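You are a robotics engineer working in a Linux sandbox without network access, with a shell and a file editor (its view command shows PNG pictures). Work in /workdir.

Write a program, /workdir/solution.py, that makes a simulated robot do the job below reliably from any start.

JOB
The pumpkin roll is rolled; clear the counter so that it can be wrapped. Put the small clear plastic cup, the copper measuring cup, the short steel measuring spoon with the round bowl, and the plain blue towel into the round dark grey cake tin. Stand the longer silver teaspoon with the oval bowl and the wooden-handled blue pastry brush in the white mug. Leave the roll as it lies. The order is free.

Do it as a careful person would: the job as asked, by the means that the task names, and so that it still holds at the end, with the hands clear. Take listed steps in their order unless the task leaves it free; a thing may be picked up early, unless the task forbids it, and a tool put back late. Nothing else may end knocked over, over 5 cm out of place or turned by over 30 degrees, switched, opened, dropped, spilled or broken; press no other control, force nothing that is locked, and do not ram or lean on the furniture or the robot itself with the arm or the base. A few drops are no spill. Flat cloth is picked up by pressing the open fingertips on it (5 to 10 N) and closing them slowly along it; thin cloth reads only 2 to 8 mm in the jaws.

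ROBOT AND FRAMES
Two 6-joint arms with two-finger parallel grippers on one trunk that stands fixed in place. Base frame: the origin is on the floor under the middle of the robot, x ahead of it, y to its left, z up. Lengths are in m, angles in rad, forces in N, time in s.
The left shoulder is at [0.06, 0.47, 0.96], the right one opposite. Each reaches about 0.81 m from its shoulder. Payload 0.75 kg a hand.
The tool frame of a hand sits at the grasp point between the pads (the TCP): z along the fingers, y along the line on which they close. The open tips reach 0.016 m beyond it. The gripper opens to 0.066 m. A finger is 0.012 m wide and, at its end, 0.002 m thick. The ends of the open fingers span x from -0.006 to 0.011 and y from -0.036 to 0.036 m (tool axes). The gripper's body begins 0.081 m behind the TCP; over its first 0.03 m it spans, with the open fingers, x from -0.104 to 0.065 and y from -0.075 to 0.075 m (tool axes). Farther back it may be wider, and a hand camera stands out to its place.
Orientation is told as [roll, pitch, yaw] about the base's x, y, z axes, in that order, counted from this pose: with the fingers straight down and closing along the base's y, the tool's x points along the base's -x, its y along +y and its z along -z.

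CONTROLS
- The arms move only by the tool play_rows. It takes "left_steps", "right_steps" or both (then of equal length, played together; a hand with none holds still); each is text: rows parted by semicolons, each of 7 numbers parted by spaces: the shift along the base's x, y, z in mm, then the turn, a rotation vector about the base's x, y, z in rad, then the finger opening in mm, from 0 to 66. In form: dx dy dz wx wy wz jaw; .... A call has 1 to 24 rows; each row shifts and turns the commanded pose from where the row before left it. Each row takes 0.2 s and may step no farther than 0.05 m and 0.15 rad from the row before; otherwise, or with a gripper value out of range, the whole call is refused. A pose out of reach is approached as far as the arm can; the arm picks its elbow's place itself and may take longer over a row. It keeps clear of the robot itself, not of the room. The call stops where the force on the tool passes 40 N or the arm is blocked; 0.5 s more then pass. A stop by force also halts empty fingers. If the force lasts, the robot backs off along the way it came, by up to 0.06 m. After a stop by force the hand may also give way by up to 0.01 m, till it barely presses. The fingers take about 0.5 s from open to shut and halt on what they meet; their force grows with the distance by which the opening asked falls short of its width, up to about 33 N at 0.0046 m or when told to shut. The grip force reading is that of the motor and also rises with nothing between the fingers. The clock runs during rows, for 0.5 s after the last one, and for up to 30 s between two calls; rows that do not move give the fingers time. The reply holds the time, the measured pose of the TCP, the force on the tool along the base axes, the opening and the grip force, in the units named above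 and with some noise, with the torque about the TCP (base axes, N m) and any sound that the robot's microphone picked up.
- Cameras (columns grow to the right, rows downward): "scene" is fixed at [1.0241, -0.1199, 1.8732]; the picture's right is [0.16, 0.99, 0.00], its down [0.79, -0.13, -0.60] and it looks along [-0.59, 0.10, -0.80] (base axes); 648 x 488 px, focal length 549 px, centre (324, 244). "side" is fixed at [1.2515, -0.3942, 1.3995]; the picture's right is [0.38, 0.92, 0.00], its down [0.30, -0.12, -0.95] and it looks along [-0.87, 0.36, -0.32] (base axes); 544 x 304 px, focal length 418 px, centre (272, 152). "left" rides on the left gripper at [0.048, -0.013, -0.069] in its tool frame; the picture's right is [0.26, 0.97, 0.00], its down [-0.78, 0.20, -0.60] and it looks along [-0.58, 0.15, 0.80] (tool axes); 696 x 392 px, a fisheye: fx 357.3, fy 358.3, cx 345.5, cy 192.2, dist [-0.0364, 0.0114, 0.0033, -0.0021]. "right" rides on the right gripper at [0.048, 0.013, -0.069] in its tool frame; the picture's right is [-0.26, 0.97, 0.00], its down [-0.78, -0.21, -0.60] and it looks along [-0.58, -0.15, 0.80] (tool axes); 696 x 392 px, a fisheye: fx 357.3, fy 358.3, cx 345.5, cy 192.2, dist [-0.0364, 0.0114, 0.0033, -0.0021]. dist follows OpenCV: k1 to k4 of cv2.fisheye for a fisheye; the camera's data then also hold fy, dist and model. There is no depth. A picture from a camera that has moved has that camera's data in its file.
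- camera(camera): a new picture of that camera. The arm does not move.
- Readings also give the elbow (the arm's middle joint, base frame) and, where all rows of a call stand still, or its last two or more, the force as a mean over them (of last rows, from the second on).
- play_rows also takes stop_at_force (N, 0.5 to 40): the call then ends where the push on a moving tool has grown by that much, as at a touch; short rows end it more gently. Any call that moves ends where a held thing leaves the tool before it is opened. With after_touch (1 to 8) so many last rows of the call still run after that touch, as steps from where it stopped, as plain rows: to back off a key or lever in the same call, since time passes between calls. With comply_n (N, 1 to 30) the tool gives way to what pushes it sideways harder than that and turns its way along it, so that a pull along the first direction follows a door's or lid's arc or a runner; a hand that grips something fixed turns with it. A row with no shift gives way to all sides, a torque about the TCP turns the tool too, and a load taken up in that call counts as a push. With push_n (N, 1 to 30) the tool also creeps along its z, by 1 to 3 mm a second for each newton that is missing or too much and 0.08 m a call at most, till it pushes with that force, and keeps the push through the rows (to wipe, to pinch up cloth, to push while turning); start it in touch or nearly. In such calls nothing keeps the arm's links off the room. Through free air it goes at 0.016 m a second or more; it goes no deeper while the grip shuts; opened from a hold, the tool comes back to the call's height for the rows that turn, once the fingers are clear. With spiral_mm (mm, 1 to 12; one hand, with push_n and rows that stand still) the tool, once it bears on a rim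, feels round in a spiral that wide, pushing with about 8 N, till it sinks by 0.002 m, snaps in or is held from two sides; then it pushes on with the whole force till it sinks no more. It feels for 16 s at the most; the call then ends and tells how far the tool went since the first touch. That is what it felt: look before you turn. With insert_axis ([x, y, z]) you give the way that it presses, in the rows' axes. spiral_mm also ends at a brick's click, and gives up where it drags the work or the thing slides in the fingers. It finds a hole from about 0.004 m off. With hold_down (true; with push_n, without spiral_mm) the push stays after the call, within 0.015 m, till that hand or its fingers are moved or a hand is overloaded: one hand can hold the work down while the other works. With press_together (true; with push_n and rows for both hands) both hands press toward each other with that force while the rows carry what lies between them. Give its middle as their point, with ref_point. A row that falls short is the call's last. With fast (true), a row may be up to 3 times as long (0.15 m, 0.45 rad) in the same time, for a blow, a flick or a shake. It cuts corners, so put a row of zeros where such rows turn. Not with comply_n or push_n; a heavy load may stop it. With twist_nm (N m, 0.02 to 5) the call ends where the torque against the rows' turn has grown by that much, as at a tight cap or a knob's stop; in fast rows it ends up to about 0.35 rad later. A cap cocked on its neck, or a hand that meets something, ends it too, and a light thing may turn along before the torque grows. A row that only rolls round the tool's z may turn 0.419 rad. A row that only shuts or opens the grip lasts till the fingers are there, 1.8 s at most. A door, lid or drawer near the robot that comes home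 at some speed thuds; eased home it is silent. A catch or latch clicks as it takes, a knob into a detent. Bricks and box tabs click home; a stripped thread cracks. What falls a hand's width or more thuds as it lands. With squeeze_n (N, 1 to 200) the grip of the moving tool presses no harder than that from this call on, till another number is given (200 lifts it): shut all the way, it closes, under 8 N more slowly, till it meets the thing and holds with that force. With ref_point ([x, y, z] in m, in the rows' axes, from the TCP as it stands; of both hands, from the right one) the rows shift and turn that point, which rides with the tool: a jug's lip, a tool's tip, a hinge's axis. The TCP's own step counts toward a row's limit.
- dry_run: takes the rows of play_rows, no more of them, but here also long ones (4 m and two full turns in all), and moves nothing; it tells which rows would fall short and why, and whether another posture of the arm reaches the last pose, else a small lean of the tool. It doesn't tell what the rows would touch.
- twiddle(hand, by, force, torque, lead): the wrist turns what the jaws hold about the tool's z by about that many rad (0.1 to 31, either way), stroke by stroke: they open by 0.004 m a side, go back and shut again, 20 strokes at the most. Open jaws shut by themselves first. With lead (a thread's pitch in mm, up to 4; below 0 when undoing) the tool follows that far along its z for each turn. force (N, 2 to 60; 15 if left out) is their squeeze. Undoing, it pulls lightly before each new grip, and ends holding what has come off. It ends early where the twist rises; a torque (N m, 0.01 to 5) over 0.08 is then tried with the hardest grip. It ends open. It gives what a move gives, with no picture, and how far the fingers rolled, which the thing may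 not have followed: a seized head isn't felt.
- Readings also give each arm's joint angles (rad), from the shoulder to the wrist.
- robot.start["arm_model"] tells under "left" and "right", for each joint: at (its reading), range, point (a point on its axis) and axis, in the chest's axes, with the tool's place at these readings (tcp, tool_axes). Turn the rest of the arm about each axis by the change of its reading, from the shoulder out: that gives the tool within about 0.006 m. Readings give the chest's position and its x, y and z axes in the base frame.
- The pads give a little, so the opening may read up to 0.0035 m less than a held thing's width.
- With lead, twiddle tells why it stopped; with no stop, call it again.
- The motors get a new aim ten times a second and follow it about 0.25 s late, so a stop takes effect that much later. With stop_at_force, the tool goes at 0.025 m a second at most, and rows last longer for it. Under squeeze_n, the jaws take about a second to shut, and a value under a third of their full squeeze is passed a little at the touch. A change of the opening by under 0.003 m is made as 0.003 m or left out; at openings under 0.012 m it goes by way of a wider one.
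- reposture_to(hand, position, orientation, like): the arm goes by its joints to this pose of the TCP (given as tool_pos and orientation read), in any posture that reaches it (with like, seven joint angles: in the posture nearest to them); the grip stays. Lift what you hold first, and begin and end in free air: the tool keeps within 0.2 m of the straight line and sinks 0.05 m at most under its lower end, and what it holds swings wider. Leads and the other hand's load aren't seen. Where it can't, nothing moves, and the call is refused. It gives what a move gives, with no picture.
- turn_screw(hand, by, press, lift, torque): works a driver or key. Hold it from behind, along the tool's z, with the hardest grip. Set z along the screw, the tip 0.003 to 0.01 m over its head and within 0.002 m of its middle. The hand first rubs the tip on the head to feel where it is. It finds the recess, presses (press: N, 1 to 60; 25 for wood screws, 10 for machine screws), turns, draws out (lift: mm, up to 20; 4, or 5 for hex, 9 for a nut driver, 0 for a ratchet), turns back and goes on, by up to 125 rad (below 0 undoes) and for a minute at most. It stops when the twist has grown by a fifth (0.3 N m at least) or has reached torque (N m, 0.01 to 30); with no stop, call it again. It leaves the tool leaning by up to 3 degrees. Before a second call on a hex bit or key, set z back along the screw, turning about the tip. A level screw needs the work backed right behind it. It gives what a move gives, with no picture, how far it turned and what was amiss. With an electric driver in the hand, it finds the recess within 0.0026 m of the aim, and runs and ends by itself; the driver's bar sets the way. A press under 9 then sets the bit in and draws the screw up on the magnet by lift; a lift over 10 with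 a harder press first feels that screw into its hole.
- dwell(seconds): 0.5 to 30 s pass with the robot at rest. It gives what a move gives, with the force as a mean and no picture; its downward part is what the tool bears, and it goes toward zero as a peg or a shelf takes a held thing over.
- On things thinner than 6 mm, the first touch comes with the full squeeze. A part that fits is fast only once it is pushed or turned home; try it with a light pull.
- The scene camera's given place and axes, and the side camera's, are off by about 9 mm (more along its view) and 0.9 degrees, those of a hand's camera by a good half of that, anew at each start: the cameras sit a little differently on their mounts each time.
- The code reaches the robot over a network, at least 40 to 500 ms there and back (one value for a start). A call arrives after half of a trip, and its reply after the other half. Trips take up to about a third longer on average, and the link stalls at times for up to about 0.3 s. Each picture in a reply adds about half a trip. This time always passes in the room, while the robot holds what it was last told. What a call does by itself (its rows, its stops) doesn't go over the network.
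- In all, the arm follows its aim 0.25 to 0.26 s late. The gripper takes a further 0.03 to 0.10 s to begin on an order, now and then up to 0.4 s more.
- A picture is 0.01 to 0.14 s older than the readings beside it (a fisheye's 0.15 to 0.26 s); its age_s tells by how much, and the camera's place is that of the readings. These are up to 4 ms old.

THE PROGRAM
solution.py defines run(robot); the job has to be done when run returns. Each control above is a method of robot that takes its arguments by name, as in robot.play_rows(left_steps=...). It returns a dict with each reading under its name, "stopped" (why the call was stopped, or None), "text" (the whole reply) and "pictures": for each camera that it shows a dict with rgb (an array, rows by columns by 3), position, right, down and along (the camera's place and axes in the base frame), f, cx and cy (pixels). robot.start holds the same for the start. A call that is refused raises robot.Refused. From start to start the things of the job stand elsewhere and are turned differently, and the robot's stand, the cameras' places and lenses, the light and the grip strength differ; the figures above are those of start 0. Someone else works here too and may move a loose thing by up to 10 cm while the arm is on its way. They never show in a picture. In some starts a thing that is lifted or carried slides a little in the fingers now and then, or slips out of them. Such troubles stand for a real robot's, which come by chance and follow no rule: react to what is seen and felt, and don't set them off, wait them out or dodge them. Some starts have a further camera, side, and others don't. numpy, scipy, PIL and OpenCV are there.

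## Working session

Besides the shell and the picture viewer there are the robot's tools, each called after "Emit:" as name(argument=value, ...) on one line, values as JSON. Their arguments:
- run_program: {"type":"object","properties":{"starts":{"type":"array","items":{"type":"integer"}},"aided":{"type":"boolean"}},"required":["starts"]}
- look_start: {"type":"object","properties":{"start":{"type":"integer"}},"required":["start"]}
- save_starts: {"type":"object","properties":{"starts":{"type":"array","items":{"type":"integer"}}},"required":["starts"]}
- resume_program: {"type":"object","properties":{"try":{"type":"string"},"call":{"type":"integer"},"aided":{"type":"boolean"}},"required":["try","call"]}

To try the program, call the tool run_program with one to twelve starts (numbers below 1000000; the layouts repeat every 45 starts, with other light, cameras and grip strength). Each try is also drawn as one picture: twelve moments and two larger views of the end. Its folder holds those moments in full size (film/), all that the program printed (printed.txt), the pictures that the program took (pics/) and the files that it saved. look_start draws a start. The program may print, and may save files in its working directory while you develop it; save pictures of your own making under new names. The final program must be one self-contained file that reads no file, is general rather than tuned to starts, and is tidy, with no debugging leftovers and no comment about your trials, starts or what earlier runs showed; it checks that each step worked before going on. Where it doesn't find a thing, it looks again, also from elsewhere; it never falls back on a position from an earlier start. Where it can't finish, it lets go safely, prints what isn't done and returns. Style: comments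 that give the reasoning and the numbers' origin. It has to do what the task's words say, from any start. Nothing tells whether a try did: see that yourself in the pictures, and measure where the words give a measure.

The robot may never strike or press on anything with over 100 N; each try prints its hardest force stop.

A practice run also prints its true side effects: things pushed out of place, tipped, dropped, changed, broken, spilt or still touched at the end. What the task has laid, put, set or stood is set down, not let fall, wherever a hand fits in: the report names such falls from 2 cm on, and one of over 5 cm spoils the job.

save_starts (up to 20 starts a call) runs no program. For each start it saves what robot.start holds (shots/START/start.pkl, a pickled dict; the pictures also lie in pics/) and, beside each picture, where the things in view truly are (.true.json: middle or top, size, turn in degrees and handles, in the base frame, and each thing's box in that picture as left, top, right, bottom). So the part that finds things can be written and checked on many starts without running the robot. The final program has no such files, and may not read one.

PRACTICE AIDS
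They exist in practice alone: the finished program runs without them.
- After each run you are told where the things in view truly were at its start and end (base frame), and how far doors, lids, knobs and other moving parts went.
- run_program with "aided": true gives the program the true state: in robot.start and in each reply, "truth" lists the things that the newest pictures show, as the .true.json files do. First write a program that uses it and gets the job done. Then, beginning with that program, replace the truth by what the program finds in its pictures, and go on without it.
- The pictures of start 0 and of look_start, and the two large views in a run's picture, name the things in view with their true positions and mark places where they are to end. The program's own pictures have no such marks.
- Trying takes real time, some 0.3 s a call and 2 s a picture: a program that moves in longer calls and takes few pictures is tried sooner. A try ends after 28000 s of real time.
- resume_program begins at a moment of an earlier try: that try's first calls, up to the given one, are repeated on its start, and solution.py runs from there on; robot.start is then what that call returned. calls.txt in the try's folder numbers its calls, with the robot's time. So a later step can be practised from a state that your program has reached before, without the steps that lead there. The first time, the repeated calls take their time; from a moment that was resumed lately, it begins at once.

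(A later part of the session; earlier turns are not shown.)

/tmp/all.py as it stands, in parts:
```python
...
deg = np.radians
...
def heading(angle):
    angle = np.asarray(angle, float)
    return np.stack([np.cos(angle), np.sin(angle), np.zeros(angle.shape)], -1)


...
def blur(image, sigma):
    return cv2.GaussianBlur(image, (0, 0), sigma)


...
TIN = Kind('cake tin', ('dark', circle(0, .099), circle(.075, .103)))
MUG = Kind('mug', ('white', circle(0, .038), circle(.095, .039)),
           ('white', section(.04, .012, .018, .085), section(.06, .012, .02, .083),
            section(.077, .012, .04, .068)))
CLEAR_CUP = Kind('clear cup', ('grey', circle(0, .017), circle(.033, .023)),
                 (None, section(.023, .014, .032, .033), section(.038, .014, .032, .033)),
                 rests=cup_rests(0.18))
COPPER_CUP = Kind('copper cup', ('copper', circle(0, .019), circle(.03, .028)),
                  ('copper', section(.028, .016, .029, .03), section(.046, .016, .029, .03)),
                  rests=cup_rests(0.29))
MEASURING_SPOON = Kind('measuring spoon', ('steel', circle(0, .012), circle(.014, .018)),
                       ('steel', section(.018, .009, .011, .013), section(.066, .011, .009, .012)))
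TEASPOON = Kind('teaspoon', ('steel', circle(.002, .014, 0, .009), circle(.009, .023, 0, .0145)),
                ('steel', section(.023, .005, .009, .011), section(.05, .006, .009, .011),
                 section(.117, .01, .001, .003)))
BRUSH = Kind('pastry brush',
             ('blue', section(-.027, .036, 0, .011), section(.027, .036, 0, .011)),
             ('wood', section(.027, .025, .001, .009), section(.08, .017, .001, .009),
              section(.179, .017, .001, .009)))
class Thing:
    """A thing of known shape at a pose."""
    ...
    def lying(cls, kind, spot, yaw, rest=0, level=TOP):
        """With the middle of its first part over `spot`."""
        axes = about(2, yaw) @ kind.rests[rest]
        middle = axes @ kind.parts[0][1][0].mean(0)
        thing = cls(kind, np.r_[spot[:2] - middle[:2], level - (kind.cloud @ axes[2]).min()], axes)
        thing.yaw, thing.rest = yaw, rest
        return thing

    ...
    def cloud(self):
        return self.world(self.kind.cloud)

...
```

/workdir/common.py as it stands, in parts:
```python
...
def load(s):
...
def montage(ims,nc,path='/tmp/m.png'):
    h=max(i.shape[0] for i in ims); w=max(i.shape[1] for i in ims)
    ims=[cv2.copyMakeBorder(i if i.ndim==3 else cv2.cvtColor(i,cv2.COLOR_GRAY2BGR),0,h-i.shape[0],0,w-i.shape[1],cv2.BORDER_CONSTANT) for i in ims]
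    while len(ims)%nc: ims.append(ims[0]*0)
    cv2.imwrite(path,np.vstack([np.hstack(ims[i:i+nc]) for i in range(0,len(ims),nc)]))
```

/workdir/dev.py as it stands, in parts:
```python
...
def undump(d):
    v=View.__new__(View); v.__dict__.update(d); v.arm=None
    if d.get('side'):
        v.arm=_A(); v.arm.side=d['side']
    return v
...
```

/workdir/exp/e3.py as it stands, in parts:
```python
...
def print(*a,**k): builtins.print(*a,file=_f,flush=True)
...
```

```bash
cd /workdir && cat src/h_route.py exp/e8.py dev.py common.py
```

```text
# ---------------------------------------------------------------- keeping clear

class Room:
    """What the hand has to keep clear of: the counter and a cloud of points on everything else."""

    FAR = 0.05

    def __init__(self, clouds=(), floor=TOP):
        self.floor = floor
        points = np.vstack([*clouds, [(0, 0, 0)]])
        self.tree, self.ceiling = cKDTree(points), points[:, 2].max() + self.FAR

    def distance(self, points):
        """From the nearest thing, up to FAR; the counter is not counted."""
        distance = np.full(points.shape[:-1], self.FAR)
        low = points[..., 2] < self.ceiling
        distance[low] = np.minimum(self.tree.query(points[low], distance_upper_bound=self.FAR)[0],
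                                   self.FAR)
        return distance

    def gap(self, points):
        """The least distance of each set of points from the things and the counter."""
        return np.minimum(self.distance(points), points[..., 2] - self.floor).min(-1)

    def body_gap(self, arm, q):
        """The same for the forearm (35 mm thick about its axis) and the hand but its fingers."""
        elbow, wrist, tcp, axes = arm.chain(q)
        forearm = np.linspace(elbow, wrist, 8, axis=-2)
        return np.minimum(self.gap(forearm) - 0.035 * (self.gap(forearm) < self.FAR),
                          self.gap(carried(arm.palm, tcp, axes)))

    def whole_gap(self, arm, q, load=()):
        ends = np.vstack([finger_points(arm.opening), *load])
        return np.minimum(self.body_gap(arm, q), self.gap(carried(ends, *arm.pose(q))))


def carried(points, tcp, axes):
    """Points given in tool axes, for each of the tool's poses."""
    return tcp[..., None, :] + points @ inverse(axes)


def route(arm, goal, room, load=()):
    """Joint waypoints to `goal` that keep 30 mm clear, or as much as the two ends allow."""
    shoulder_up = np.array([0, -1.0, 0, 0, 0, 0])       # lifts the hand about 0.6 m a rad
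    lifts = sorted(zip(*combinations(*[(0, .07, .14, .22, .32, .45)] * 2)), key=sum)
    for first, last in lifts:
        path = np.array([arm.q, arm.q + first * shoulder_up, goal + last * shoulder_up, goal])
        dense = densify(path, 0.03)
        gap = room.whole_gap(arm, dense, load)
        gone = np.r_[0, np.cumsum(np.linalg.norm(np.diff(arm.pose(dense)[0], axis=0), axis=1))]
        needed = np.minimum(gap[0] + 0.2 * gone, gap[-1] + 0.2 * gone[-1] - 0.2 * gone)
        if (gap >= np.minimum(needed - 0.004, 0.03)).all():
            return path[1:]
    raise Trouble('no free way for the arm')


def visibility(view, clear, points):
    pixels = np.round(view.project(points)).astype(int)
    return clear[np.clip(pixels[..., 1], 0, len(clear) - 1),
                 np.clip(pixels[..., 0], 0, clear.shape[1] - 1)]


def best_view(arm, spots, earlier, room, distance, roll=None, screens=()):
    """Joint angles from which the hand's camera adds the most to the `earlier` views of `spots`.

    `screens` are tall things that must not stand in the way; `roll` asks for a wrist angle.
    """
    random, count = np.random.default_rng(len(earlier)), 5000
    lens = arm.lens
    lens.opening = arm.opening
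    lens.place()
    lens_tcp, lens_axes = arm.pose(lens.q)
    # The picture is free of the fingers from its top edge down to about row 120.
    eye, ray = lens.mount[0], lens.mount[1] @ lens.rays(np.array([lens.centre[0], 95]))
    target = spots[random.integers(len(spots), size=count)]
    outward = np.arctan2(*(target - SHOULDER[arm.side]).T[1::-1])
    axes = tool_axes(outward + random.uniform(-1.6, 1.6, count), random.uniform(-.3, 1.1, count),
                     random.uniform(-np.pi, np.pi, count))
    tcp = target - apply(axes, eye + ray * distance * random.uniform(1, 1.5, (count, 1)))
    q = arm.solve(tcp, axes)
    usable = (slack(q) > 0.05) & ((axes @ ray)[:, 2] < -0.55)
    if roll is not None:
        usable &= np.abs(q[:, 5] - roll) < 0.6
    tcp, axes, q = (a[usable][:400] for a in (tcp, axes, q))
    sight = spots - (tcp + axes @ eye)[:, None]
    length, sight = np.linalg.norm(sight, axis=-1), unit(sight)
    worth = (visibility(lens, lens.unblocked(), lens_tcp + (spots - tcp[:, None]) @ axes @ lens_axes.T)
             * np.maximum(-sight[..., 2], 0) * np.minimum(1, distance / length))
    for thing in screens:
        size = thing.kind.cloud.max(0)
        for height in size[2] / 2, size[2]:
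            passing = spots + sight * ((TOP + height - spots[:, 2]) / sight[..., 2])[..., None]
            worth *= np.linalg.norm((passing - thing.middle)[..., :2], axis=-1) > size[1]
    for view in earlier:
        # A second look is worth little from the same side and more from another.
        before = unit(spots - view.position)
        near = np.linalg.norm(spots - view.position, axis=-1) < 1.7 * distance
        apart = 1 - np.exp(-((sight - before) ** 2).sum(-1) / 0.2)
        worth *= np.where(near & (visibility(view, view.unblocked(), spots) > 0),
                          0.25 + 0.45 * apart, 1)
    worth = worth.mean(1) / (1 + 0.05 * np.abs(q - arm.q).max(1))
    for i in np.argsort(-worth):
        if worth[i] > 0 and room.whole_gap(arm, q[i]) > 0.03:
            return q[i]
    raise Trouble('no place to look from')

import pickle
np.set_printoptions(precision=1,suppress=True,linewidth=200)
def dump(v): return dict(rgb=v.rgb,focal=v.focal,centre=v.centre,dist=v.dist,position=v.position,axes=v.axes,side=v.arm and v.arm.side,q=getattr(v,'q',None),opening=getattr(v,'opening',None),tool=v.arm and v.arm.pose(v.q),errors=v.arm and v.arm.errors)
def patch(x,y,n=.03): return np.stack(combinations(np.arange(*x,n),np.arange(*y,n),[TOP]),-1)
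def run(robot):
    out=open('out.txt','w'); P=lambda *a: print(*a,file=out,flush=True)
    T={t['name']:t for t in robot.start['truth']}
    L,R=arms=[Arm(robot,'left'),Arm(robot,'right')]; V=[]
    home={a:a.solve(np.array([.30,.42 if a is L else -.40,1.17]),DOWN) for a in arms}
    room=Room(floor=TOP+.1)
    for a in arms: a.follow(route(a,home[a],room))
    r=robot.camera(camera='scene'); S=View(r['pictures']['scene']); T.update({t['name']:t for t in r['truth']})
    for a,spots in (L,patch((.36,.70),(-.1,.3))),(R,patch((.42,.72),(-.28,.12))):
        for roll in (0,1.3,2.5,.6,-1.3,-2.5,-.6):
            a.follow(route(a,best_view(a,spots,[v for v in V if v.arm is a],room,.24,roll),room)); V.append(a.picture())
        a.follow(route(a,home[a],room))
    P('cal',calibrate(arms,[S]+V),L.errors*1000,R.errors*1000)
    r=robot.camera(camera='scene'); S2=View(r['pictures']['scene']); S2.nudge=S.nudge; S2.place(); T2=dict(T); T2.update({t['name']:t for t in r['truth']})
    D=dict(scene=dump(S),scene2=dump(S2),survey=[dump(v) for v in V],close=[],truth=T,truth2=T2)
    for name in ('plain tea towel','small clear cup','steel measuring spoon','teaspoon','pastry brush','mug'):
        a=R if name in('mug','pastry brush') else L; seen=[]
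        if name=='pastry brush': L.follow(route(L,home[L],room))
        t=T2[name]; c=np.array(t['centre']); h=t.get('size',[.16,.16])
        spots=c+np.stack(combinations(np.linspace(-.6,.6,7)*h[0],np.linspace(-.6,.6,3)*h[1],[0]),-1)@about(2,deg(t.get('yaw',0))).T
        for k in range(2):
            a.follow(route(a,best_view(a,spots,seen,room,.19),room)); P(name,(a.pose(a.q)[0]-a.pose(a.goal)[0])*1000)
            a.read(robot.dwell(seconds=.8)); r=robot.camera(camera=a.side); seen.append(View(r['pictures'][a.side],a))
            T2=dict(T2); T2.update({t['name']:t for t in r['truth']})
            D['close'].append(dict(dump(seen[-1]),name=name,truth=T2))
    R.follow(route(R,home[R],room)); D['towel']=[]
    def snap(tag):
        r=robot.camera(camera='scene'); v=View(r['pictures']['scene']); v.nudge=S.nudge; v.place()
        t={t['name']:t for t in r['truth']}; P(tag,L.pose(L.q)[0]*1000,L.opening,L.reply['left_grasp_force'],L.reply['stopped'],{k:x for k,x in t.get('plain tea towel',{}).items() if k in('centre','top_z','lies_open')})
        D['towel']+=[dict(dump(v),tag=tag),dict(dump(L.picture()),tag=tag)]
        if 'side' in robot.start['pictures']: D['towel'].append(dict(dump(View(robot.camera(camera='side')['pictures']['side'])),tag='side'+tag))
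        return t
    t=snap('before'); c=np.array(t.get('plain tea towel',T2['plain tea towel'])['centre']); tin=np.array(t['cake tin']['centre'])
    mode=int(robot.start['pictures']['scene']['f'])%2; P('mode',mode)
    axes=tool_axes(0,0,mode*np.pi/2)
    q=L.solve(np.r_[c[:2],TOP+.07],axes)
    L.follow([L.solve(np.r_[c[:2],TOP+.17],axes),q]); L.follow(L.line(q,np.r_[c[:2],TOP+.026]),step=.012)
    z=np.zeros(3)
    L.play([(z,z,OPEN)]*8,push_n=7); P('pressed',L.pose(L.q)[0]*1000,L.reply['text'][:200].replace(chr(10),' '))
    L.play([(z,z,OPEN)]*2+[(z,z,j) for j in np.linspace(OPEN,0,17)[1:]]+[(z,z,0)]*4,push_n=7); L.jaw=0; L.aim=None; snap('pinched')
    L.follow(L.line(L.q,np.r_[c[:2],TOP+.14]),step=.02); snap('half')
    L.follow(L.line(L.goal,np.r_[c[:2],TOP+.3],tool_axes(0,.6,mode*np.pi/2)),step=.02); snap('up')
    L.follow(L.line(L.goal,np.r_[tin[:2],TOP+.3]),step=.02); snap('over')
    L.follow(L.line(L.goal,np.r_[tin[:2],TOP+.17],tool_axes(0,.2,mode*np.pi/2)),step=.015); snap('lower')
    L.follow(L.line(L.goal,np.r_[tin[:2],TOP+.05],tool_axes(0,0,mode*np.pi/2)),step=.015); snap('down')
    L.set_jaw(.04); L.follow(L.line(L.goal,np.r_[tin[:2],TOP+.17]),step=.02); L.set_jaw(OPEN); snap('left')
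    L.follow([home[L]]); snap('end')
    pickle.dump(D,open('data.pkl','wb'))
import sys,pickle,time,glob,json,os
_src=''.join(open(f).read() for f in sorted(glob.glob('/workdir/src/[a-z]_*.py')))
open('/tmp/all.py','w').write(_src)
exec(compile(_src,'/tmp/all.py','exec'))
from common import montage
np.set_printoptions(precision=3,suppress=True,linewidth=200)
class _A: pass
def undump(d):
    v=View.__new__(View); v.__dict__.update(d); v.arm=None
    if d.get('side'):
        v.arm=_A(); v.arm.side=d['side']
    return v
def crop(v,c,half,up,size=260):
    """virtual pinhole looking at c"""
    z=unit(c-v.position); x=unit(np.cross(z,up)); y=np.cross(z,x)
    g=np.linspace(-half,half,size); P=c+g[None,:,None]*x+g[:,None,None]*y
    im=cv2.remap(v.rgb[...,::-1],v.project(P).astype(np.float32),None,cv2.INTER_CUBIC).copy()
    dist=np.linalg.norm(c-v.position)
    def proj(Q):
        d=Q-v.position; return (np.stack([d@x,d@y],-1)*(dist/(d@z))[...,None]/half+1)*(size-1)/2
    return im,proj
import pickle,json,os,numpy as np,cv2
np.set_printoptions(precision=4,suppress=True,linewidth=200)
def load(s):
    d=pickle.load(open(f'/workdir/shots/{s}/start.pkl','rb'))
    T={}
    for c in ('scene','left','right','side'):
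        f=f'/workdir/shots/{s}/pics/000_{c}.true.json'
        if os.path.exists(f):
            for t in json.load(open(f))['things']:
                T.setdefault(t['name'],dict(t,boxes={}))
                if 'box' in t: T[t['name']]['boxes'][c]=t['box']
    return d,T
def montage(ims,nc,path='/tmp/m.png'):
    h=max(i.shape[0] for i in ims); w=max(i.shape[1] for i in ims)
    ims=[cv2.copyMakeBorder(i if i.ndim==3 else cv2.cvtColor(i,cv2.COLOR_GRAY2BGR),0,h-i.shape[0],0,w-i.shape[1],cv2.BORDER_CONSTANT) for i in ims]
    while len(ims)%nc: ims.append(ims[0]*0)
    cv2.imwrite(path,np.vstack([np.hstack(ims[i:i+nc]) for i in range(0,len(ims),nc)]))
```

View /workdir/start0/pics/000_scene.png

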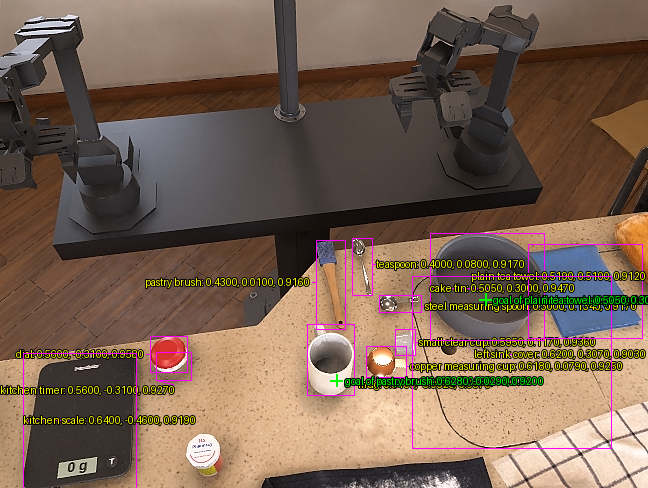

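```bash
cd /workdir && cat > t_v.py <<'E'
from dev import *
D=pickle.load(open(sys.argv[1]+'/data.pkl','rb'))
print({k:(len(v) if isinstance(v,list) else '') for k,v in D.items()})
for n,t in D['truth2'].items(): print(n,{k:v for k,v in t.items() if k not in('name','box')})
montage([d['rgb'][...,::-1] for d in D['close'][2:10]],2)
E
python t_v.py runs/012_start1
```

```text
{'scene': '', 'scene2': '', 'survey': 14, 'close': 12, 'truth': '', 'truth2': '', 'towel': 27}
small clear cup {'centre': [0.595, 0.117, 0.936], 'size': [0.061, 0.046, 0.033], 'yaw': 132.0, 'tilt': 79, 'foot_top_z': [0.9, 0.973]}
cake tin {'centre': [0.505, 0.3, 0.947], 'size': [0.21, 0.207, 0.075], 'yaw': 90.0, 'tilt': 0, 'foot_top_z': [0.909, 0.985]}
copper measuring cup {'centre': [0.618, 0.079, 0.925], 'size': [0.074, 0.056, 0.03], 'yaw': 78.0, 'tilt': 180, 'foot_top_z': [0.91, 0.94]}
steel measuring spoon {'centre': [0.5, 0.134, 0.917], 'size': [0.084, 0.036, 0.014], 'yaw': 90.0, 'tilt': 0, 'foot_top_z': [0.91, 0.924]}
plain tea towel {'centre': [0.519, 0.51, 0.912], 'corners': [[0.42, 0.591, 0.911], [0.421, 0.432, 0.911], [0.621, 0.429, 0.91], [0.618, 0.588, 0.911]], 'top_z': 0.923, 'own_corners': [[0.621, 0.429, 0.91], [0.622, 0.435, 0.912], [0.614, 0.433, 0.914], [0.612, 0.431, 0.916]], 'lies_open': 0.26}
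teaspoon {'centre': [0.4, 0.08, 0.917], 'size': [0.14, 0.029, 0.014], 'yaw': -180.0, 'tilt': 0, 'foot_top_z': [0.91, 0.924], 'handles': [[0.419, 0.08, 0.917]]}
mug {'centre': [0.612, -0.159, 0.957], 'size': [0.116, 0.078, 0.095], 'yaw': 15.0, 'tilt': 0, 'foot_top_z': [0.91, 1.005], 'handles': [[0.664, -0.146, 0.965]]}
pastry brush {'centre': [0.43, 0.01, 0.916], 'size': [0.206, 0.036, 0.011], 'yaw': 180.0, 'tilt': 0, 'foot_top_z': [0.91, 0.921], 'handles': [[0.469, 0.01, 0.915]]}
dial {'centre': [0.56, -0.31, 0.958], 'moves': 'turns', 'axis': [0.0, 0.0, -1.0], 'pivot': [0.56, -0.31, 0.949], 'now': 0.0, 'shut_open': [0.0, 355.0]}
steel handled bowl {'centre': [0.478, 0.85, 0.984], 'size': [0.241, 0.211, 0.147], 'yaw': -110.0, 'tilt': 0, 'foot_top_z': [0.91, 1.057]}
kitchen timer {'centre': [0.56, -0.31, 0.927], 'size': [0.062, 0.062, 0.034], 'yaw': 100.0, 'tilt': 0, 'foot_top_z': [0.91, 0.944]}
pumpkin roll {'centre': [0.53, 0.681, 0.945], 'corners': [[0.403, 0.71, 0.947], [0.413, 0.63, 0.933], [0.657, 0.651, 0.952], [0.649, 0.733, 0.945]], 'top_z': 0.991}
stand mixer speed dial {'centre': [0.625, -0.667, 1.198], 'handles': [[0.625, -0.669, 1.198]], 'moves': 'turns', 'axis': [0.0, -1.0, 0.0], 'pivot': [0.625, -0.678, 1.198], 'now': 0.0, 'shut_open': [0.0, 120.0]}
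kitchen scale {'centre': [0.64, -0.46, 0.919], 'size': [0.17, 0.22, 0.018], 'yaw': 90.0, 'tilt': 0, 'foot_top_z': [0.91, 0.928]}
left sink cover {'centre': [0.62, 0.307, 0.903], 'size': [0.295, 0.359, 0.012], 'yaw': 90.0, 'tilt': 0, 'foot_top_z': [0.897, 0.909]}
```

View /tmp/m.png

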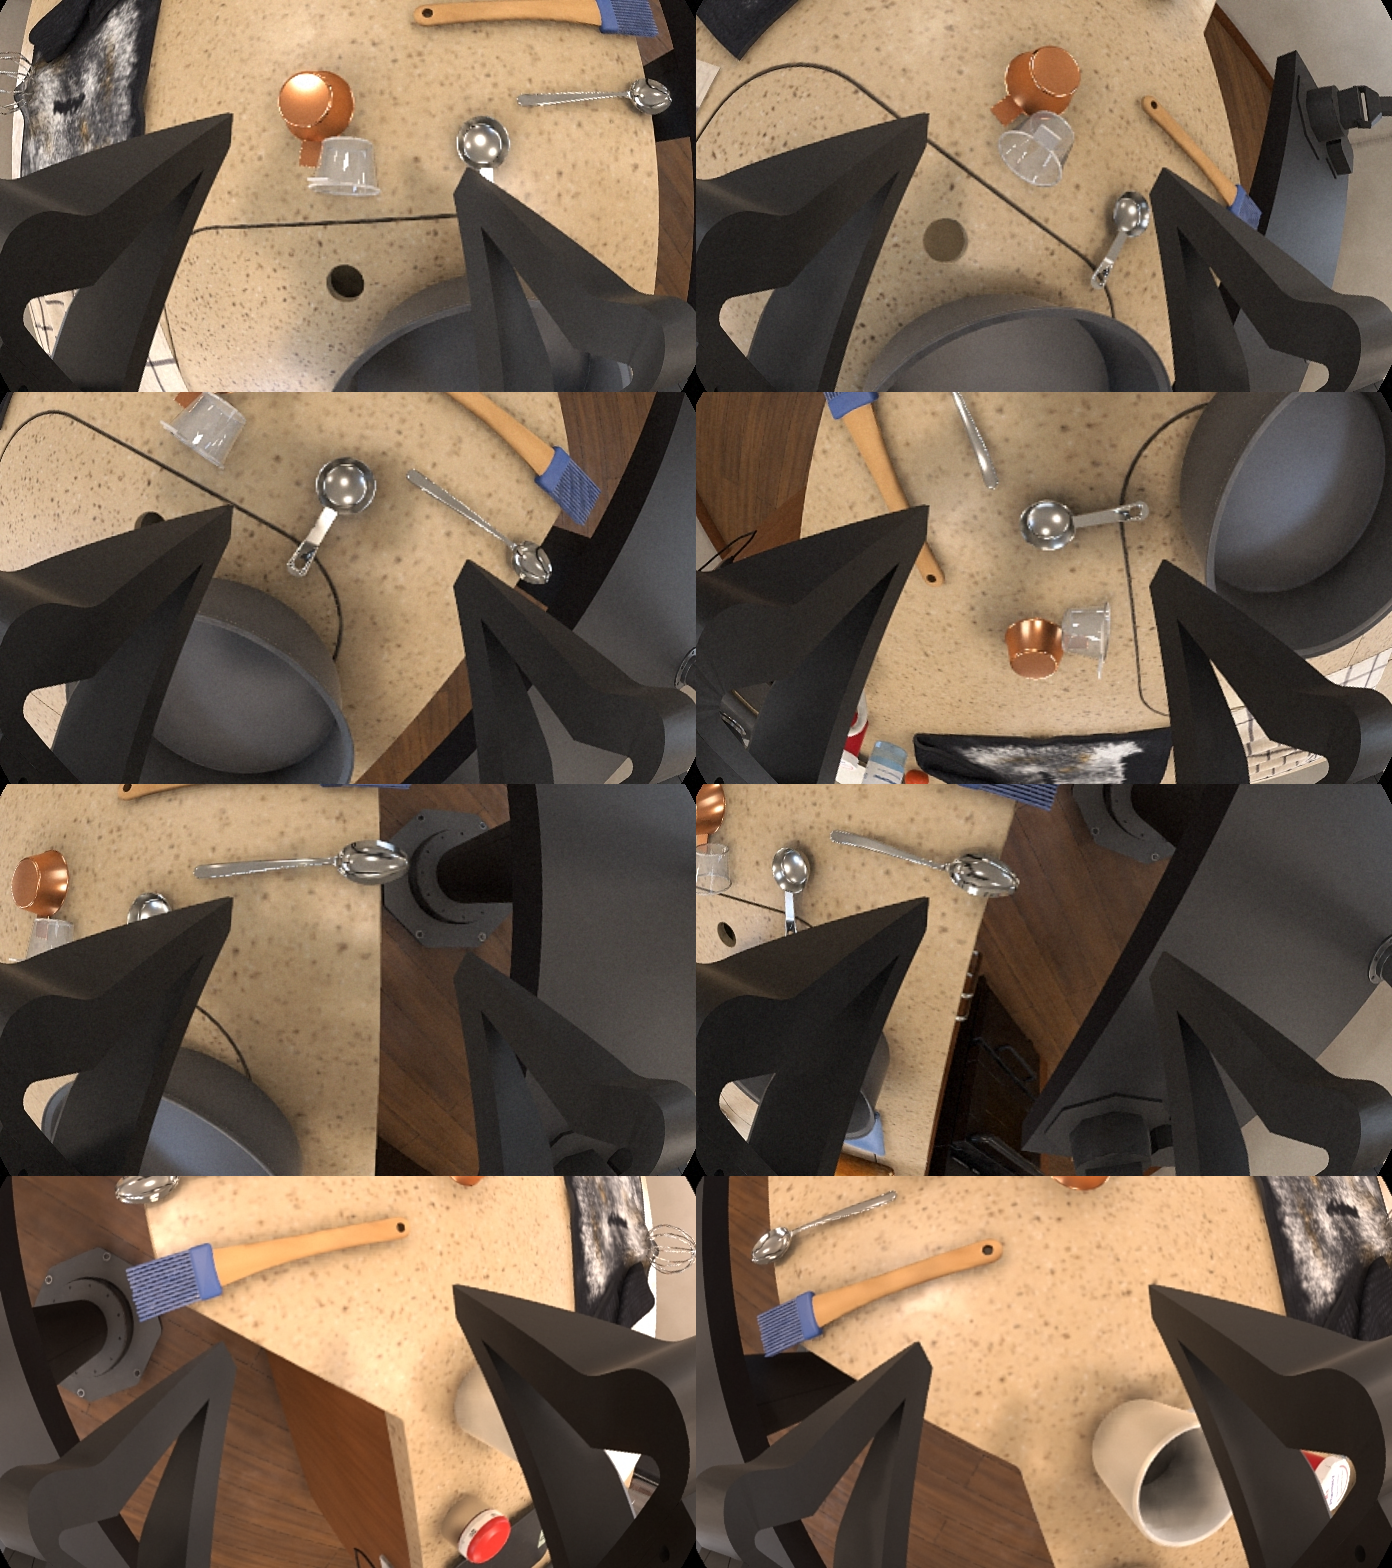

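```bash
cd /workdir && cat tab.py | head -30; python tab.py | head -50
```

```text
import json,pickle,glob,os,sys
import numpy as np
for s in sorted(int(x) for x in os.listdir('shots')):
    T={}
    for c in ('scene','left','right','side'):
        f=f'shots/{s}/pics/000_{c}.true.json'
        if os.path.exists(f):
            for t in json.load(open(f))['things']: T.setdefault(t['name'],t)
    d=pickle.load(open(f'shots/{s}/start.pkl','rb'))
    o=f'{s:2d} '
    for n in ['small clear cup','copper measuring cup','steel measuring spoon','teaspoon','pastry brush','mug','cake tin','plain tea towel']:
        t=T.get(n)
        if t is None: o+=' NONE '; continue
        o+='|%.3f %.3f %.3f y%4d t%3d'%(*t['centre'],t.get('yaw',0),t.get('tilt',0))
    print(o)
 0 |0.595 0.117 0.936 y 132 t 79|0.618 0.079 0.925 y  78 t180|0.500 0.134 0.917 y  90 t  0|0.400 0.080 0.917 y-180 t  0|0.430 0.010 0.916 y 180 t  0|0.610 -0.032 0.957 y-171 t  0|0.505 0.300 0.947 y  90 t  0|0.519 0.510 0.912 y   0 t  0
 1 |0.595 0.117 0.936 y 132 t 79|0.618 0.079 0.925 y  78 t180|0.500 0.134 0.917 y  90 t  0|0.400 0.080 0.917 y-180 t  0|0.430 0.010 0.916 y 180 t  0|0.612 -0.159 0.957 y  15 t  0|0.505 0.300 0.947 y  90 t  0|0.519 0.510 0.912 y   0 t  0
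 2 |0.645 0.117 0.936 y 132 t 79|0.668 0.079 0.925 y  78 t180|0.550 0.134 0.917 y  90 t  0|0.450 0.080 0.917 y-180 t  0|0.480 0.010 0.916 y 180 t  0|0.636 -0.091 0.957 y -65 t  0|0.555 0.300 0.947 y  90 t  0|0.569 0.510 0.912 y   0 t  0
 3 |0.545 0.117 0.936 y 132 t 79|0.568 0.079 0.925 y  78 t180|0.450 0.134 0.917 y  90 t  0|0.359 0.113 0.917 y-112 t  0|0.380 0.010 0.916 y 180 t  0|0.572 -0.135 0.957 y-143 t  0|0.455 0.300 0.947 y  90 t  0|0.469 0.510 0.912 y   0 t  0
 4 |0.545 0.167 0.936 y 132 t 79|0.568 0.129 0.925 y  78 t180|0.450 0.184 0.917 y  90 t  0|0.350 0.130 0.917 y-180 t  0|0.435 0.028 0.916 y -15 t  0|0.578 -0.095 0.957 y -95 t  0|0.455 0.350 0.947 y  90 t  0|0.469 0.560 0.912 y   0 t  0
 5 |0.545 0.067 0.936 y 132 t 79|0.568 0.029 0.925 y  78 t180|0.450 0.084 0.917 y  90 t  0|0.353 0.056 0.917 y  41 t  0|0.380 -0.040 0.916 y 180 t  0|0.555 -0.172 0.957 y  -9 t  0|0.455 0.250 0.947 y  90 t  0|0.469 0.460 0.912 y   0 t  0
 6 |0.595 0.018 0.936 y 132 t 79|0.618 -0.021 0.925 y  78 t180|0.500 0.034 0.917 y  90 t  0|0.440 -0.041 0.917 y-177 t  0|0.430 -0.090 0.916 y-180 t  0|0.654 -0.218 0.957 y -66 t  0|0.505 0.200 0.947 y  90 t  0|0.519 0.410 0.912 y   0 t  0
 7 |0.545 0.067 0.936 y 132 t 79|0.568 0.029 0.925 y  78 t180|0.450 0.084 0.917 y  90 t  0|0.350 0.030 0.917 y-180 t  0|0.380 -0.040 0.916 y 180 t  0|0.509 -0.213 0.957 y  10 t  0|0.455 0.250 0.947 y  90 t  0|0.469 0.460 0.912 y   0 t  0
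 8 |0.545 0.117 0.936 y 132 t 79|0.568 0.079 0.925 y  78 t180|0.450 0.134 0.917 y  90 t  0|0.345 0.086 0.917 y -34 t  0|0.470 -0.024 0.916 y 176 t  0|0.560 -0.154 0.957 y-139 t  0|0.455 0.300 0.947 y  90 t  0|0.469 0.510 0.912 y   0 t  0
 9 |0.545 0.067 0.936 y 132 t 79|0.568 0.029 0.925 y  78 t180|0.450 0.084 0.917 y  90 t  0|0.344 0.056 0.917 y -37 t  0|0.380 -0.040 0.916 y 180 t  0|0.601 -0.149 0.957 y   9 t  0|0.455 0.250 0.947 y  90 t  0|0.469 0.460 0.912 y   0 t  0
10 |0.645 0.117 0.936 y 132 t 79|0.668 0.079 0.925 y  78 t180|0.550 0.134 0.917 y  90 t  0|0.456 0.112 0.917 y -81 t  0|0.480 0.010 0.916 y 180 t  0|0.646 -0.129 0.957 y-153 t  0|0.555 0.300 0.947 y  90 t  0|0.569 0.510 0.912 y   0 t  0
11 |0.595 0.167 0.936 y 132 t 79|0.618 0.129 0.925 y  78 t180|0.500 0.184 0.917 y  90 t  0|0.395 0.168 0.917 y-144 t  0|0.461 0.055 0.916 y  16 t  0|0.600 -0.135 0.957 y-131 t  0|0.505 0.350 0.947 y  90 t  0|0.519 0.560 0.912 y   0 t  0
12 |0.595 0.117 0.936 y 132 t 79|0.618 0.079 0.925 y  78 t180|0.500 0.134 0.917 y  90 t  0|0.400 0.080 0.917 y-180 t  0|0.461 0.020 0.916 y 173 t  0|0.644 -0.109 0.957 y -98 t  0|0.505 0.300 0.947 y  90 t  0|0.519 0.510 0.912 y   0 t  0
13 |0.595 0.068 0.936 y 132 t 79|0.618 0.029 0.925 y  78 t180|0.500 0.084 0.917 y  90 t  0|0.400 0.030 0.917 y-180 t  0|0.430 -0.040 0.916 y-180 t  0|0.665 -0.164 0.957 y -17 t  0|0.505 0.250 0.947 y  90 t  0|0.519 0.460 0.912 y   0 t  0
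14 |0.595 0.167 0.936 y 132 t 79|0.618 0.129 0.925 y  78 t180|0.500 0.184 0.917 y  90 t  0|0.408 0.161 0.917 y-111 t  0|0.430 0.060 0.916 y 180 t  0|0.536 -0.038 0.957 y 164 t  0|0.505 0.350 0.947 y  90 t  0|0.519 0.560 0.912 y   0 t  0
15 |0.545 -0.033 0.936 y 132 t 79|0.568 -0.071 0.925 y  78 t180|0.450 -0.016 0.917 y  90 t  0|0.350 -0.070 0.917 y-180 t  0|0.380 -0.140 0.916 y 180 t  0|0.566 -0.212 0.957 y-152 t  0|0.455 0.150 0.947 y  90 t  0|0.469 0.360 0.912 y   0 t  0
16 |0.595 0.067 0.936 y 132 t 79|0.618 0.029 0.925 y  78 t180|0.500 0.084 0.917 y  90 t  0|0.400 0.030 0.917 y-180 t  0|0.430 -0.040 0.916 y 180 t  0|0.548 -0.151 0.957 y -94 t  0|0.505 0.250 0.947 y  90 t  0|0.519 0.460 0.912 y   0 t  0
17 |0.545 0.067 0.936 y 132 t 79|0.568 0.029 0.925 y  78 t180|0.450 0.084 0.917 y  90 t  0|0.352 0.056 0.917 y -54 t  0|0.397 -0.053 0.916 y 175 t  0|0.567 -0.179 0.957 y-141 t  0|0.455 0.250 0.947 y  90 t  0|0.469 0.460 0.912 y   0 t  0
18 |0.545 0.067 0.936 y 132 t 79|0.568 0.029 0.925 y  78 t180|0.450 0.084 0.917 y  90 t  0|0.350 0.030 0.917 y-180 t  0|0.380 -0.040 0.916 y 180 t  0|0.551 -0.243 0.957 y  71 t  0|0.455 0.250 0.947 y  90 t  0|0.469 0.460 0.912 y   0 t  0
19 |0.545 -0.033 0.936 y 132 t 79|0.568 -0.071 0.925 y  78 t180|0.450 -0.016 0.917 y  90 t  0|0.340 -0.039 0.917 y-134 t  0|0.513 -0.149 0.916 y 179 t  0|0.538 -0.265 0.957 y -65 t  0|0.455 0.150 0.947 y  90 t  0|0.469 0.360 0.912 y   0 t  0
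20 |0.545 0.068 0.936 y 132 t 79|0.568 0.029 0.925 y  78 t180|0.450 0.084 0.917 y  90 t  0|0.350 0.030 0.917 y-180 t  0|0.380 -0.040 0.916 y-180 t  0|0.506 -0.221 0.957 y-173 t  0|0.455 0.250 0.947 y  90 t  0|0.469 0.460 0.912 y   0 t  0
21 |0.695 0.017 0.936 y 132 t 79|0.718 -0.021 0.925 y  78 t180|0.600 0.034 0.917 y  90 t  0|0.458 0.035 0.917 y  90 t  0|0.530 -0.090 0.916 y 180 t  0|0.721 -0.184 0.957 y 121 t  0|0.605 0.200 0.947 y  90 t  0|0.619 0.410 0.912 y   0 t  0
22 |0.645 0.067 0.936 y 132 t 79|0.668 0.029 0.925 y  78 t180|0.550 0.084 0.917 y  90 t  0|0.447 0.079 0.917 y 177 t  0|0.480 -0.040 0.916 y 180 t  0|0.662 -0.199 0.957 y   7 t  0|0.555 0.250 0.947 y  90 t  0|0.569 0.460 0.912 y   0 t  0
23 |0.545 0.167 0.936 y 132 t 79|0.568 0.129 0.925 y  78 t180|0.450 0.184 0.917 y  90 t  0|0.346 0.169 0.917 y 129 t  0|0.380 0.060 0.916 y 180 t  0|0.567 -0.022 0.957 y  89 t  0|0.455 0.350 0.947 y  90 t  0|0.469 0.560 0.912 y   0 t  0
24 |0.595 0.167 0.936 y 132 t 79|0.618 0.129 0.925 y  78 t180|0.500 0.184 0.917 y  90 t  0|0.420 0.161 0.917 y -61 t  0|0.430 0.060 0.916 y 180 t  0|0.551 -0.093 0.957 y 157 t  0|0.505 0.350 0.947 y  90 t  0|0.519 0.560 0.912 y   0 t  0
25 |0.545 0.117 0.936 y 132 t 79|0.568 0.079 0.925 y  78 t180|0.450 0.134 0.917 y  90 t  0|0.348 0.097 0.917 y 145 t  0|0.380 0.010 0.916 y 180 t  0|0.559 -0.077 0.957 y 162 t  0|0.455 0.300 0.947 y  90 t  0|0.469 0.510 0.912 y   0 t  0
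26 |0.595 0.067 0.936 y 132 t 79|0.618 0.029 0.925 y  78 t180|0.500 0.084 0.917 y  90 t  0|0.400 0.030 0.917 y-180 t  0|0.441 -0.032 0.916 y 179 t  0|0.546 -0.160 0.957 y -75 t  0|0.505 0.250 0.947 y  90 t  0|0.519 0.460 0.912 y   0 t  0
27 |0.545 0.167 0.936 y 132 t 79|0.568 0.129 0.925 y  78 t180|0.450 0.184 0.917 y  90 t  0|0.344 0.161 0.917 y-114 t  0|0.380 0.060 0.916 y 180 t  0|0.593 -0.005 0.957 y -38 t  0|0.455 0.350 0.947 y  90 t  0|0.469 0.560 0.912 y   0 t  0
28 |0.595 0.117 0.936 y 132 t 79|0.618 0.079 0.925 y  78 t180|0.500 0.134 0.917 y  90 t  0|0.400 0.080 0.917 y-180 t  0|0.443 0.021 0.916 y 173 t  0|0.613 -0.178 0.957 y  92 t  0|0.505 0.300 0.947 y  90 t  0|0.519 0.510 0.912 y   0 t  0
29 |0.595 0.017 0.936 y 132 t 79|0.618 -0.021 0.925 y  78 t180|0.500 0.034 0.917 y  90 t  0|0.400 -0.020 0.917 y-180 t  0|0.430 -0.090 0.916 y 180 t  0|0.625 -0.228 0.957 y-169 t  0|0.505 0.200 0.947 y  90 t  0|0.519 0.410 0.912 y   0 t  0
30 |0.645 0.167 0.936 y 132 t 79|0.668 0.129 0.925 y  78 t180|0.550 0.184 0.917 y  90 t  0|0.448 0.144 0.917 y-175 t  0|0.534 0.047 0.916 y-176 t  0|0.657 -0.061 0.957 y 112 t  0|0.555 0.350 0.947 y  90 t  0|0.569 0.560 0.912 y   0 t  0
31 |0.545 0.067 0.936 y 132 t 79|0.568 0.029 0.925 y  78 t180|0.450 0.084 0.917 y  90 t  0|0.350 0.030 0.917 y-180 t  0|0.380 -0.040 0.916 y 180 t  0|0.535 -0.141 0.957 y   9 t  0|0.455 0.250 0.947 y  90 t  0|0.469 0.460 0.912 y   0 t  0
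32 |0.595 0.167 0.936 y 132 t 79|0.618 0.129 0.925 y  78 t180|0.500 0.184 0.917 y  90 t  0|0.400 0.130 0.917 y-180 t  0|0.430 0.060 0.916 y 180 t  0|0.554 -0.038 0.957 y -87 t  0|0.505 0.350 0.947 y  90 t  0|0.519 0.560 0.912 y   0 t  0
33 |0.545 0.067 0.936 y 132 t 79|0.568 0.029 0.925 y  78 t180|0.450 0.084 0.917 y  90 t  0|0.350 0.030 0.917 y-180 t  0|0.380 -0.040 0.916 y 180 t  0|0.566 -0.218 0.957 y  91 t  0|0.455 0.250 0.947 y  90 t  0|0.469 0.460 0.912 y   0 t  0
34 |0.645 0.117 0.936 y 132 t 79|0.668 0.079 0.925 y  78 t180|0.550 0.134 0.917 y  90 t  0|0.450 0.080 0.917 y-180 t  0|0.477 0.031 0.916 y-179 t  0|0.657 -0.111 0.957 y 177 t  0|0.555 0.300 0.947 y  90 t  0|0.569 0.510 0.912 y   0 t  0
35 |0.595 0.067 0.936 y 132 t 79|0.618 0.029 0.925 y  78 t180|0.500 0.084 0.917 y  90 t  0|0.397 0.071 0.917 y   6 t  0|0.430 -0.040 0.916 y 180 t  0|0.604 -0.148 0.957 y -74 t  0|0.505 0.250 0.947 y  90 t  0|0.519 0.460 0.912 y   0 t  0
36 |0.645 0.117 0.936 y 132 t 79|0.668 0.079 0.925 y  78 t180|0.550 0.134 0.917 y  90 t  0|0.442 0.120 0.917 y 142 t  0|0.480 0.010 0.916 y 180 t  0|0.666 -0.085 0.957 y -97 t  0|0.555 0.300 0.947 y  90 t  0|0.569 0.510 0.912 y   0 t  0
37 |0.595 0.067 0.936 y 132 t 79|0.618 0.029 0.925 y  78 t180|0.500 0.084 0.917 y  90 t  0|0.397 0.071 0.917 y-142 t  0|0.430 -0.040 0.916 y 180 t  0|0.619 -0.214 0.957 y-167 t  0|0.505 0.250 0.947 y  90 t  0|0.519 0.460 0.912 y   0 t  0
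38 |0.545 0.068 0.936 y 132 t 79|0.568 0.029 0.925 y  78 t180|0.450 0.084 0.917 y  90 t  0|0.350 0.030 0.917 y-180 t  0|0.380 -0.040 0.916 y-180 t  0|0.535 -0.211 0.957 y 118 t  0|0.455 0.250 0.947 y  90 t  0|0.469 0.460 0.912 y   0 t  0
39 |0.545 0.067 0.936 y 132 t 79|0.568 0.029 0.925 y  78 t180|0.450 0.084 0.917 y  90 t  0|0.348 0.080 0.917 y -31 t  0|0.380 -0.040 0.916 y 180 t  0|0.551 -0.200 0.957 y -27 t  0|0.455 0.250 0.947 y  90 t  0|0.469 0.460 0.912 y   0 t  0
```

```bash
cd /workdir && python - <<'E'
from common import *
ims=[]
for s in range(0,40,2):
    d,T=load(s); im=d['pictures']['scene']['rgb'][...,::-1][150:,150:].copy()
    cv2.putText(im,str(s),(5,20),0,.7,(0,255,0),2); ims.append(cv2.resize(im,None,fx=.8,fy=.8,interpolation=cv2.INTER_AREA))
montage(ims,4)
E
```

```text
(no output)
```

View /tmp/m.png

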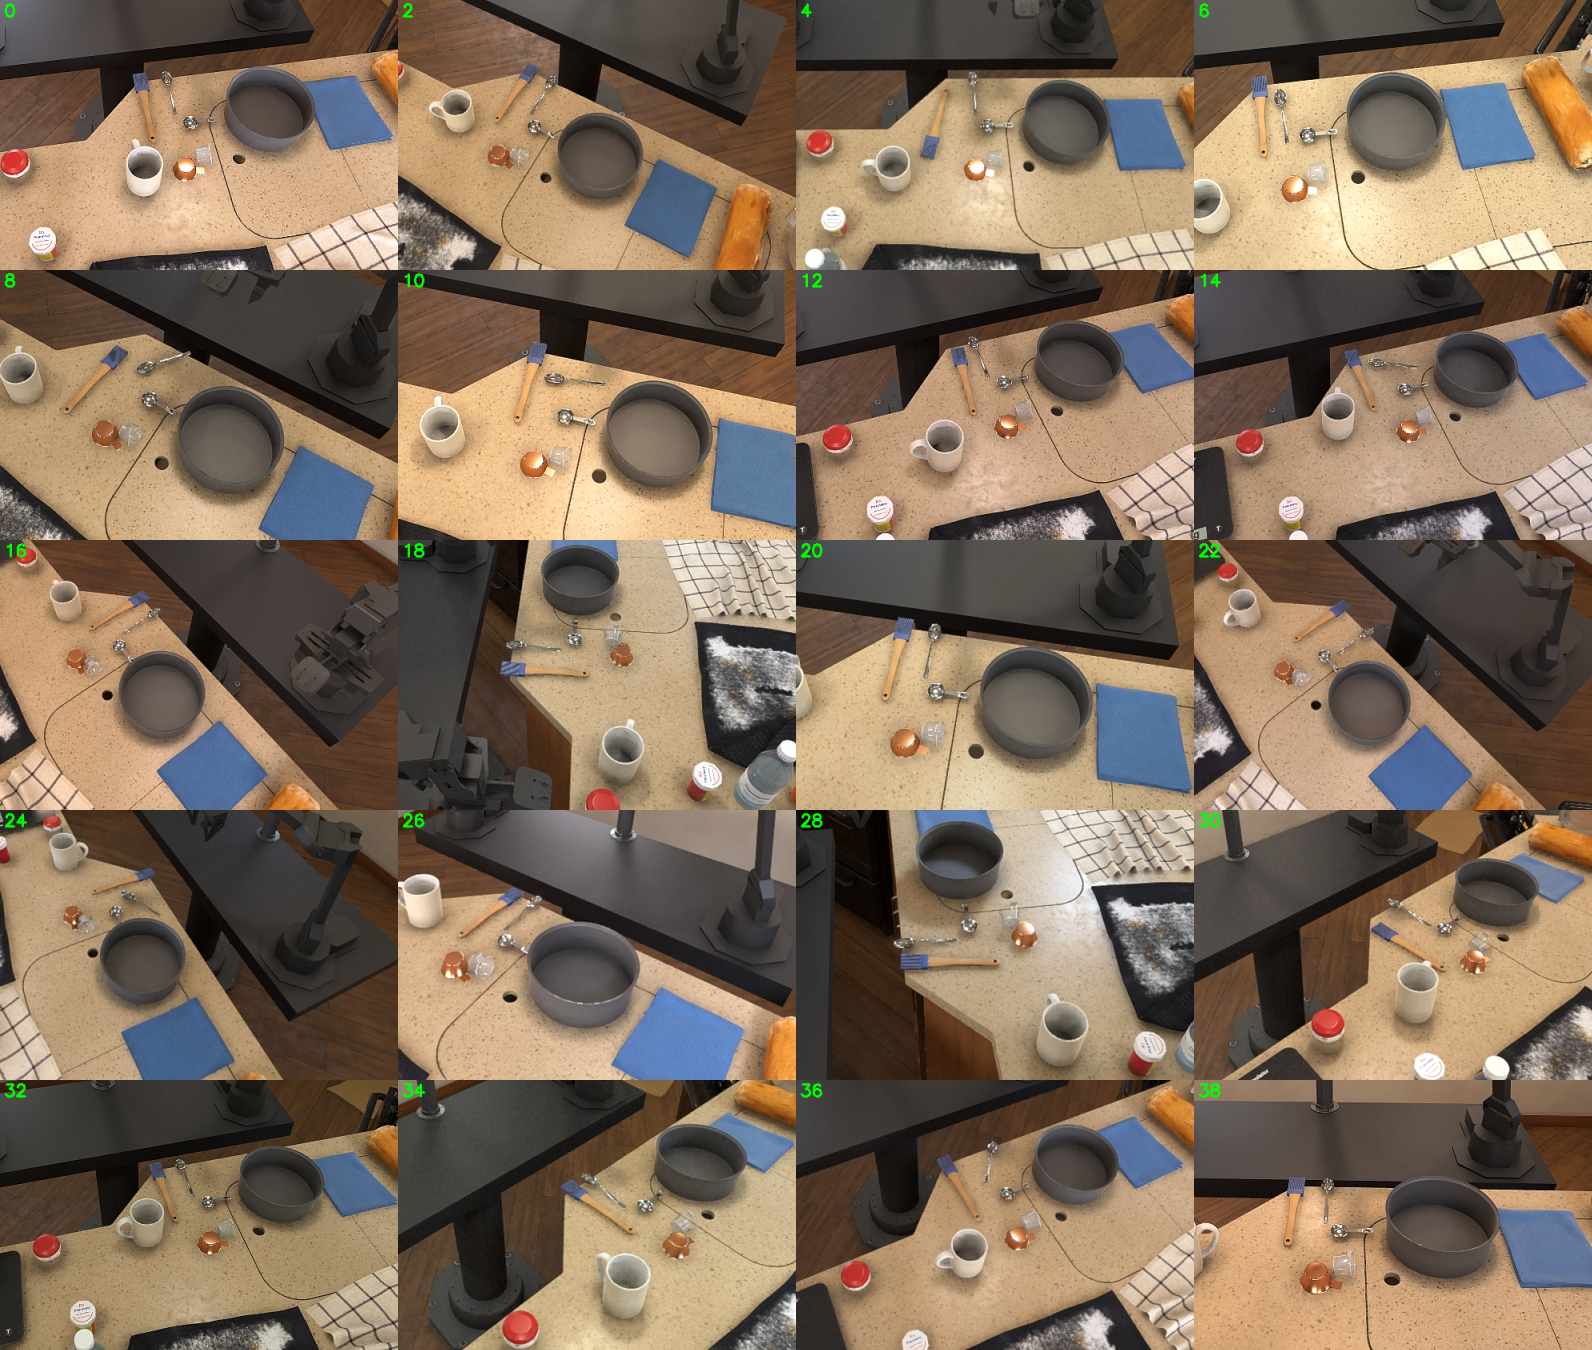

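```bash
cd /workdir && cat > t_col.py <<'E'
from dev import *
def undump2(d):
    v=undump(d)
    if v.arm:
        v.arm.pose=lambda q,t=d['tool']: t
    return v
def truth_thing(name,t):
    kind={'cake tin':TIN,'mug':MUG,'steel measuring spoon':MEASURING_SPOON,'teaspoon':TEASPOON,'pastry brush':BRUSH,'copper measuring cup':COPPER_CUP,'small clear cup':CLEAR_CUP}[name]
    c=np.array(t['centre']); yaw=deg(t['yaw']); rest=0
    if kind in(TEASPOON,BRUSH): yaw+=np.pi
    if kind is CLEAR_CUP: yaw=deg(82)+np.pi; rest=2; return Thing.lying(kind,c,yaw,rest)
    mid=(kind.cloud[:,0].max()+kind.cloud[:,0].min())/2
    return Thing.lying(kind,c-mid*heading(yaw),yaw,rest)
NAMES=['cake tin','mug','small clear cup','copper measuring cup','steel measuring spoon','teaspoon','pastry brush']
RUNS=['runs/011_start3','runs/011_start4','runs/012_start1','runs/012_start5','runs/012_start8','runs/012_start11']
if __name__=='__main__':
  ims=[]
  for r in RUNS[1:5]:
    D=pickle.load(open(r+'/data.pkl','rb'))
    for d in [D['scene2'],D['close'][2],D['close'][6],D['close'][10]]:
        v=undump2(d); rgb=blur(v.rgb.astype(np.float32),.7)+4
        w=np.log(rgb[...,0]/rgb[...,2]); 
        im=cv2.applyColorMap(np.clip((w+.4)/1.6*255,0,255).astype(np.uint8),cv2.COLORMAP_TURBO)
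        ims.append(cv2.resize(im[-392:],None,fx=.65,fy=.65,interpolation=cv2.INTER_AREA))
  montage(ims,4)
E
python t_col.py
```

```text
(no output)
```

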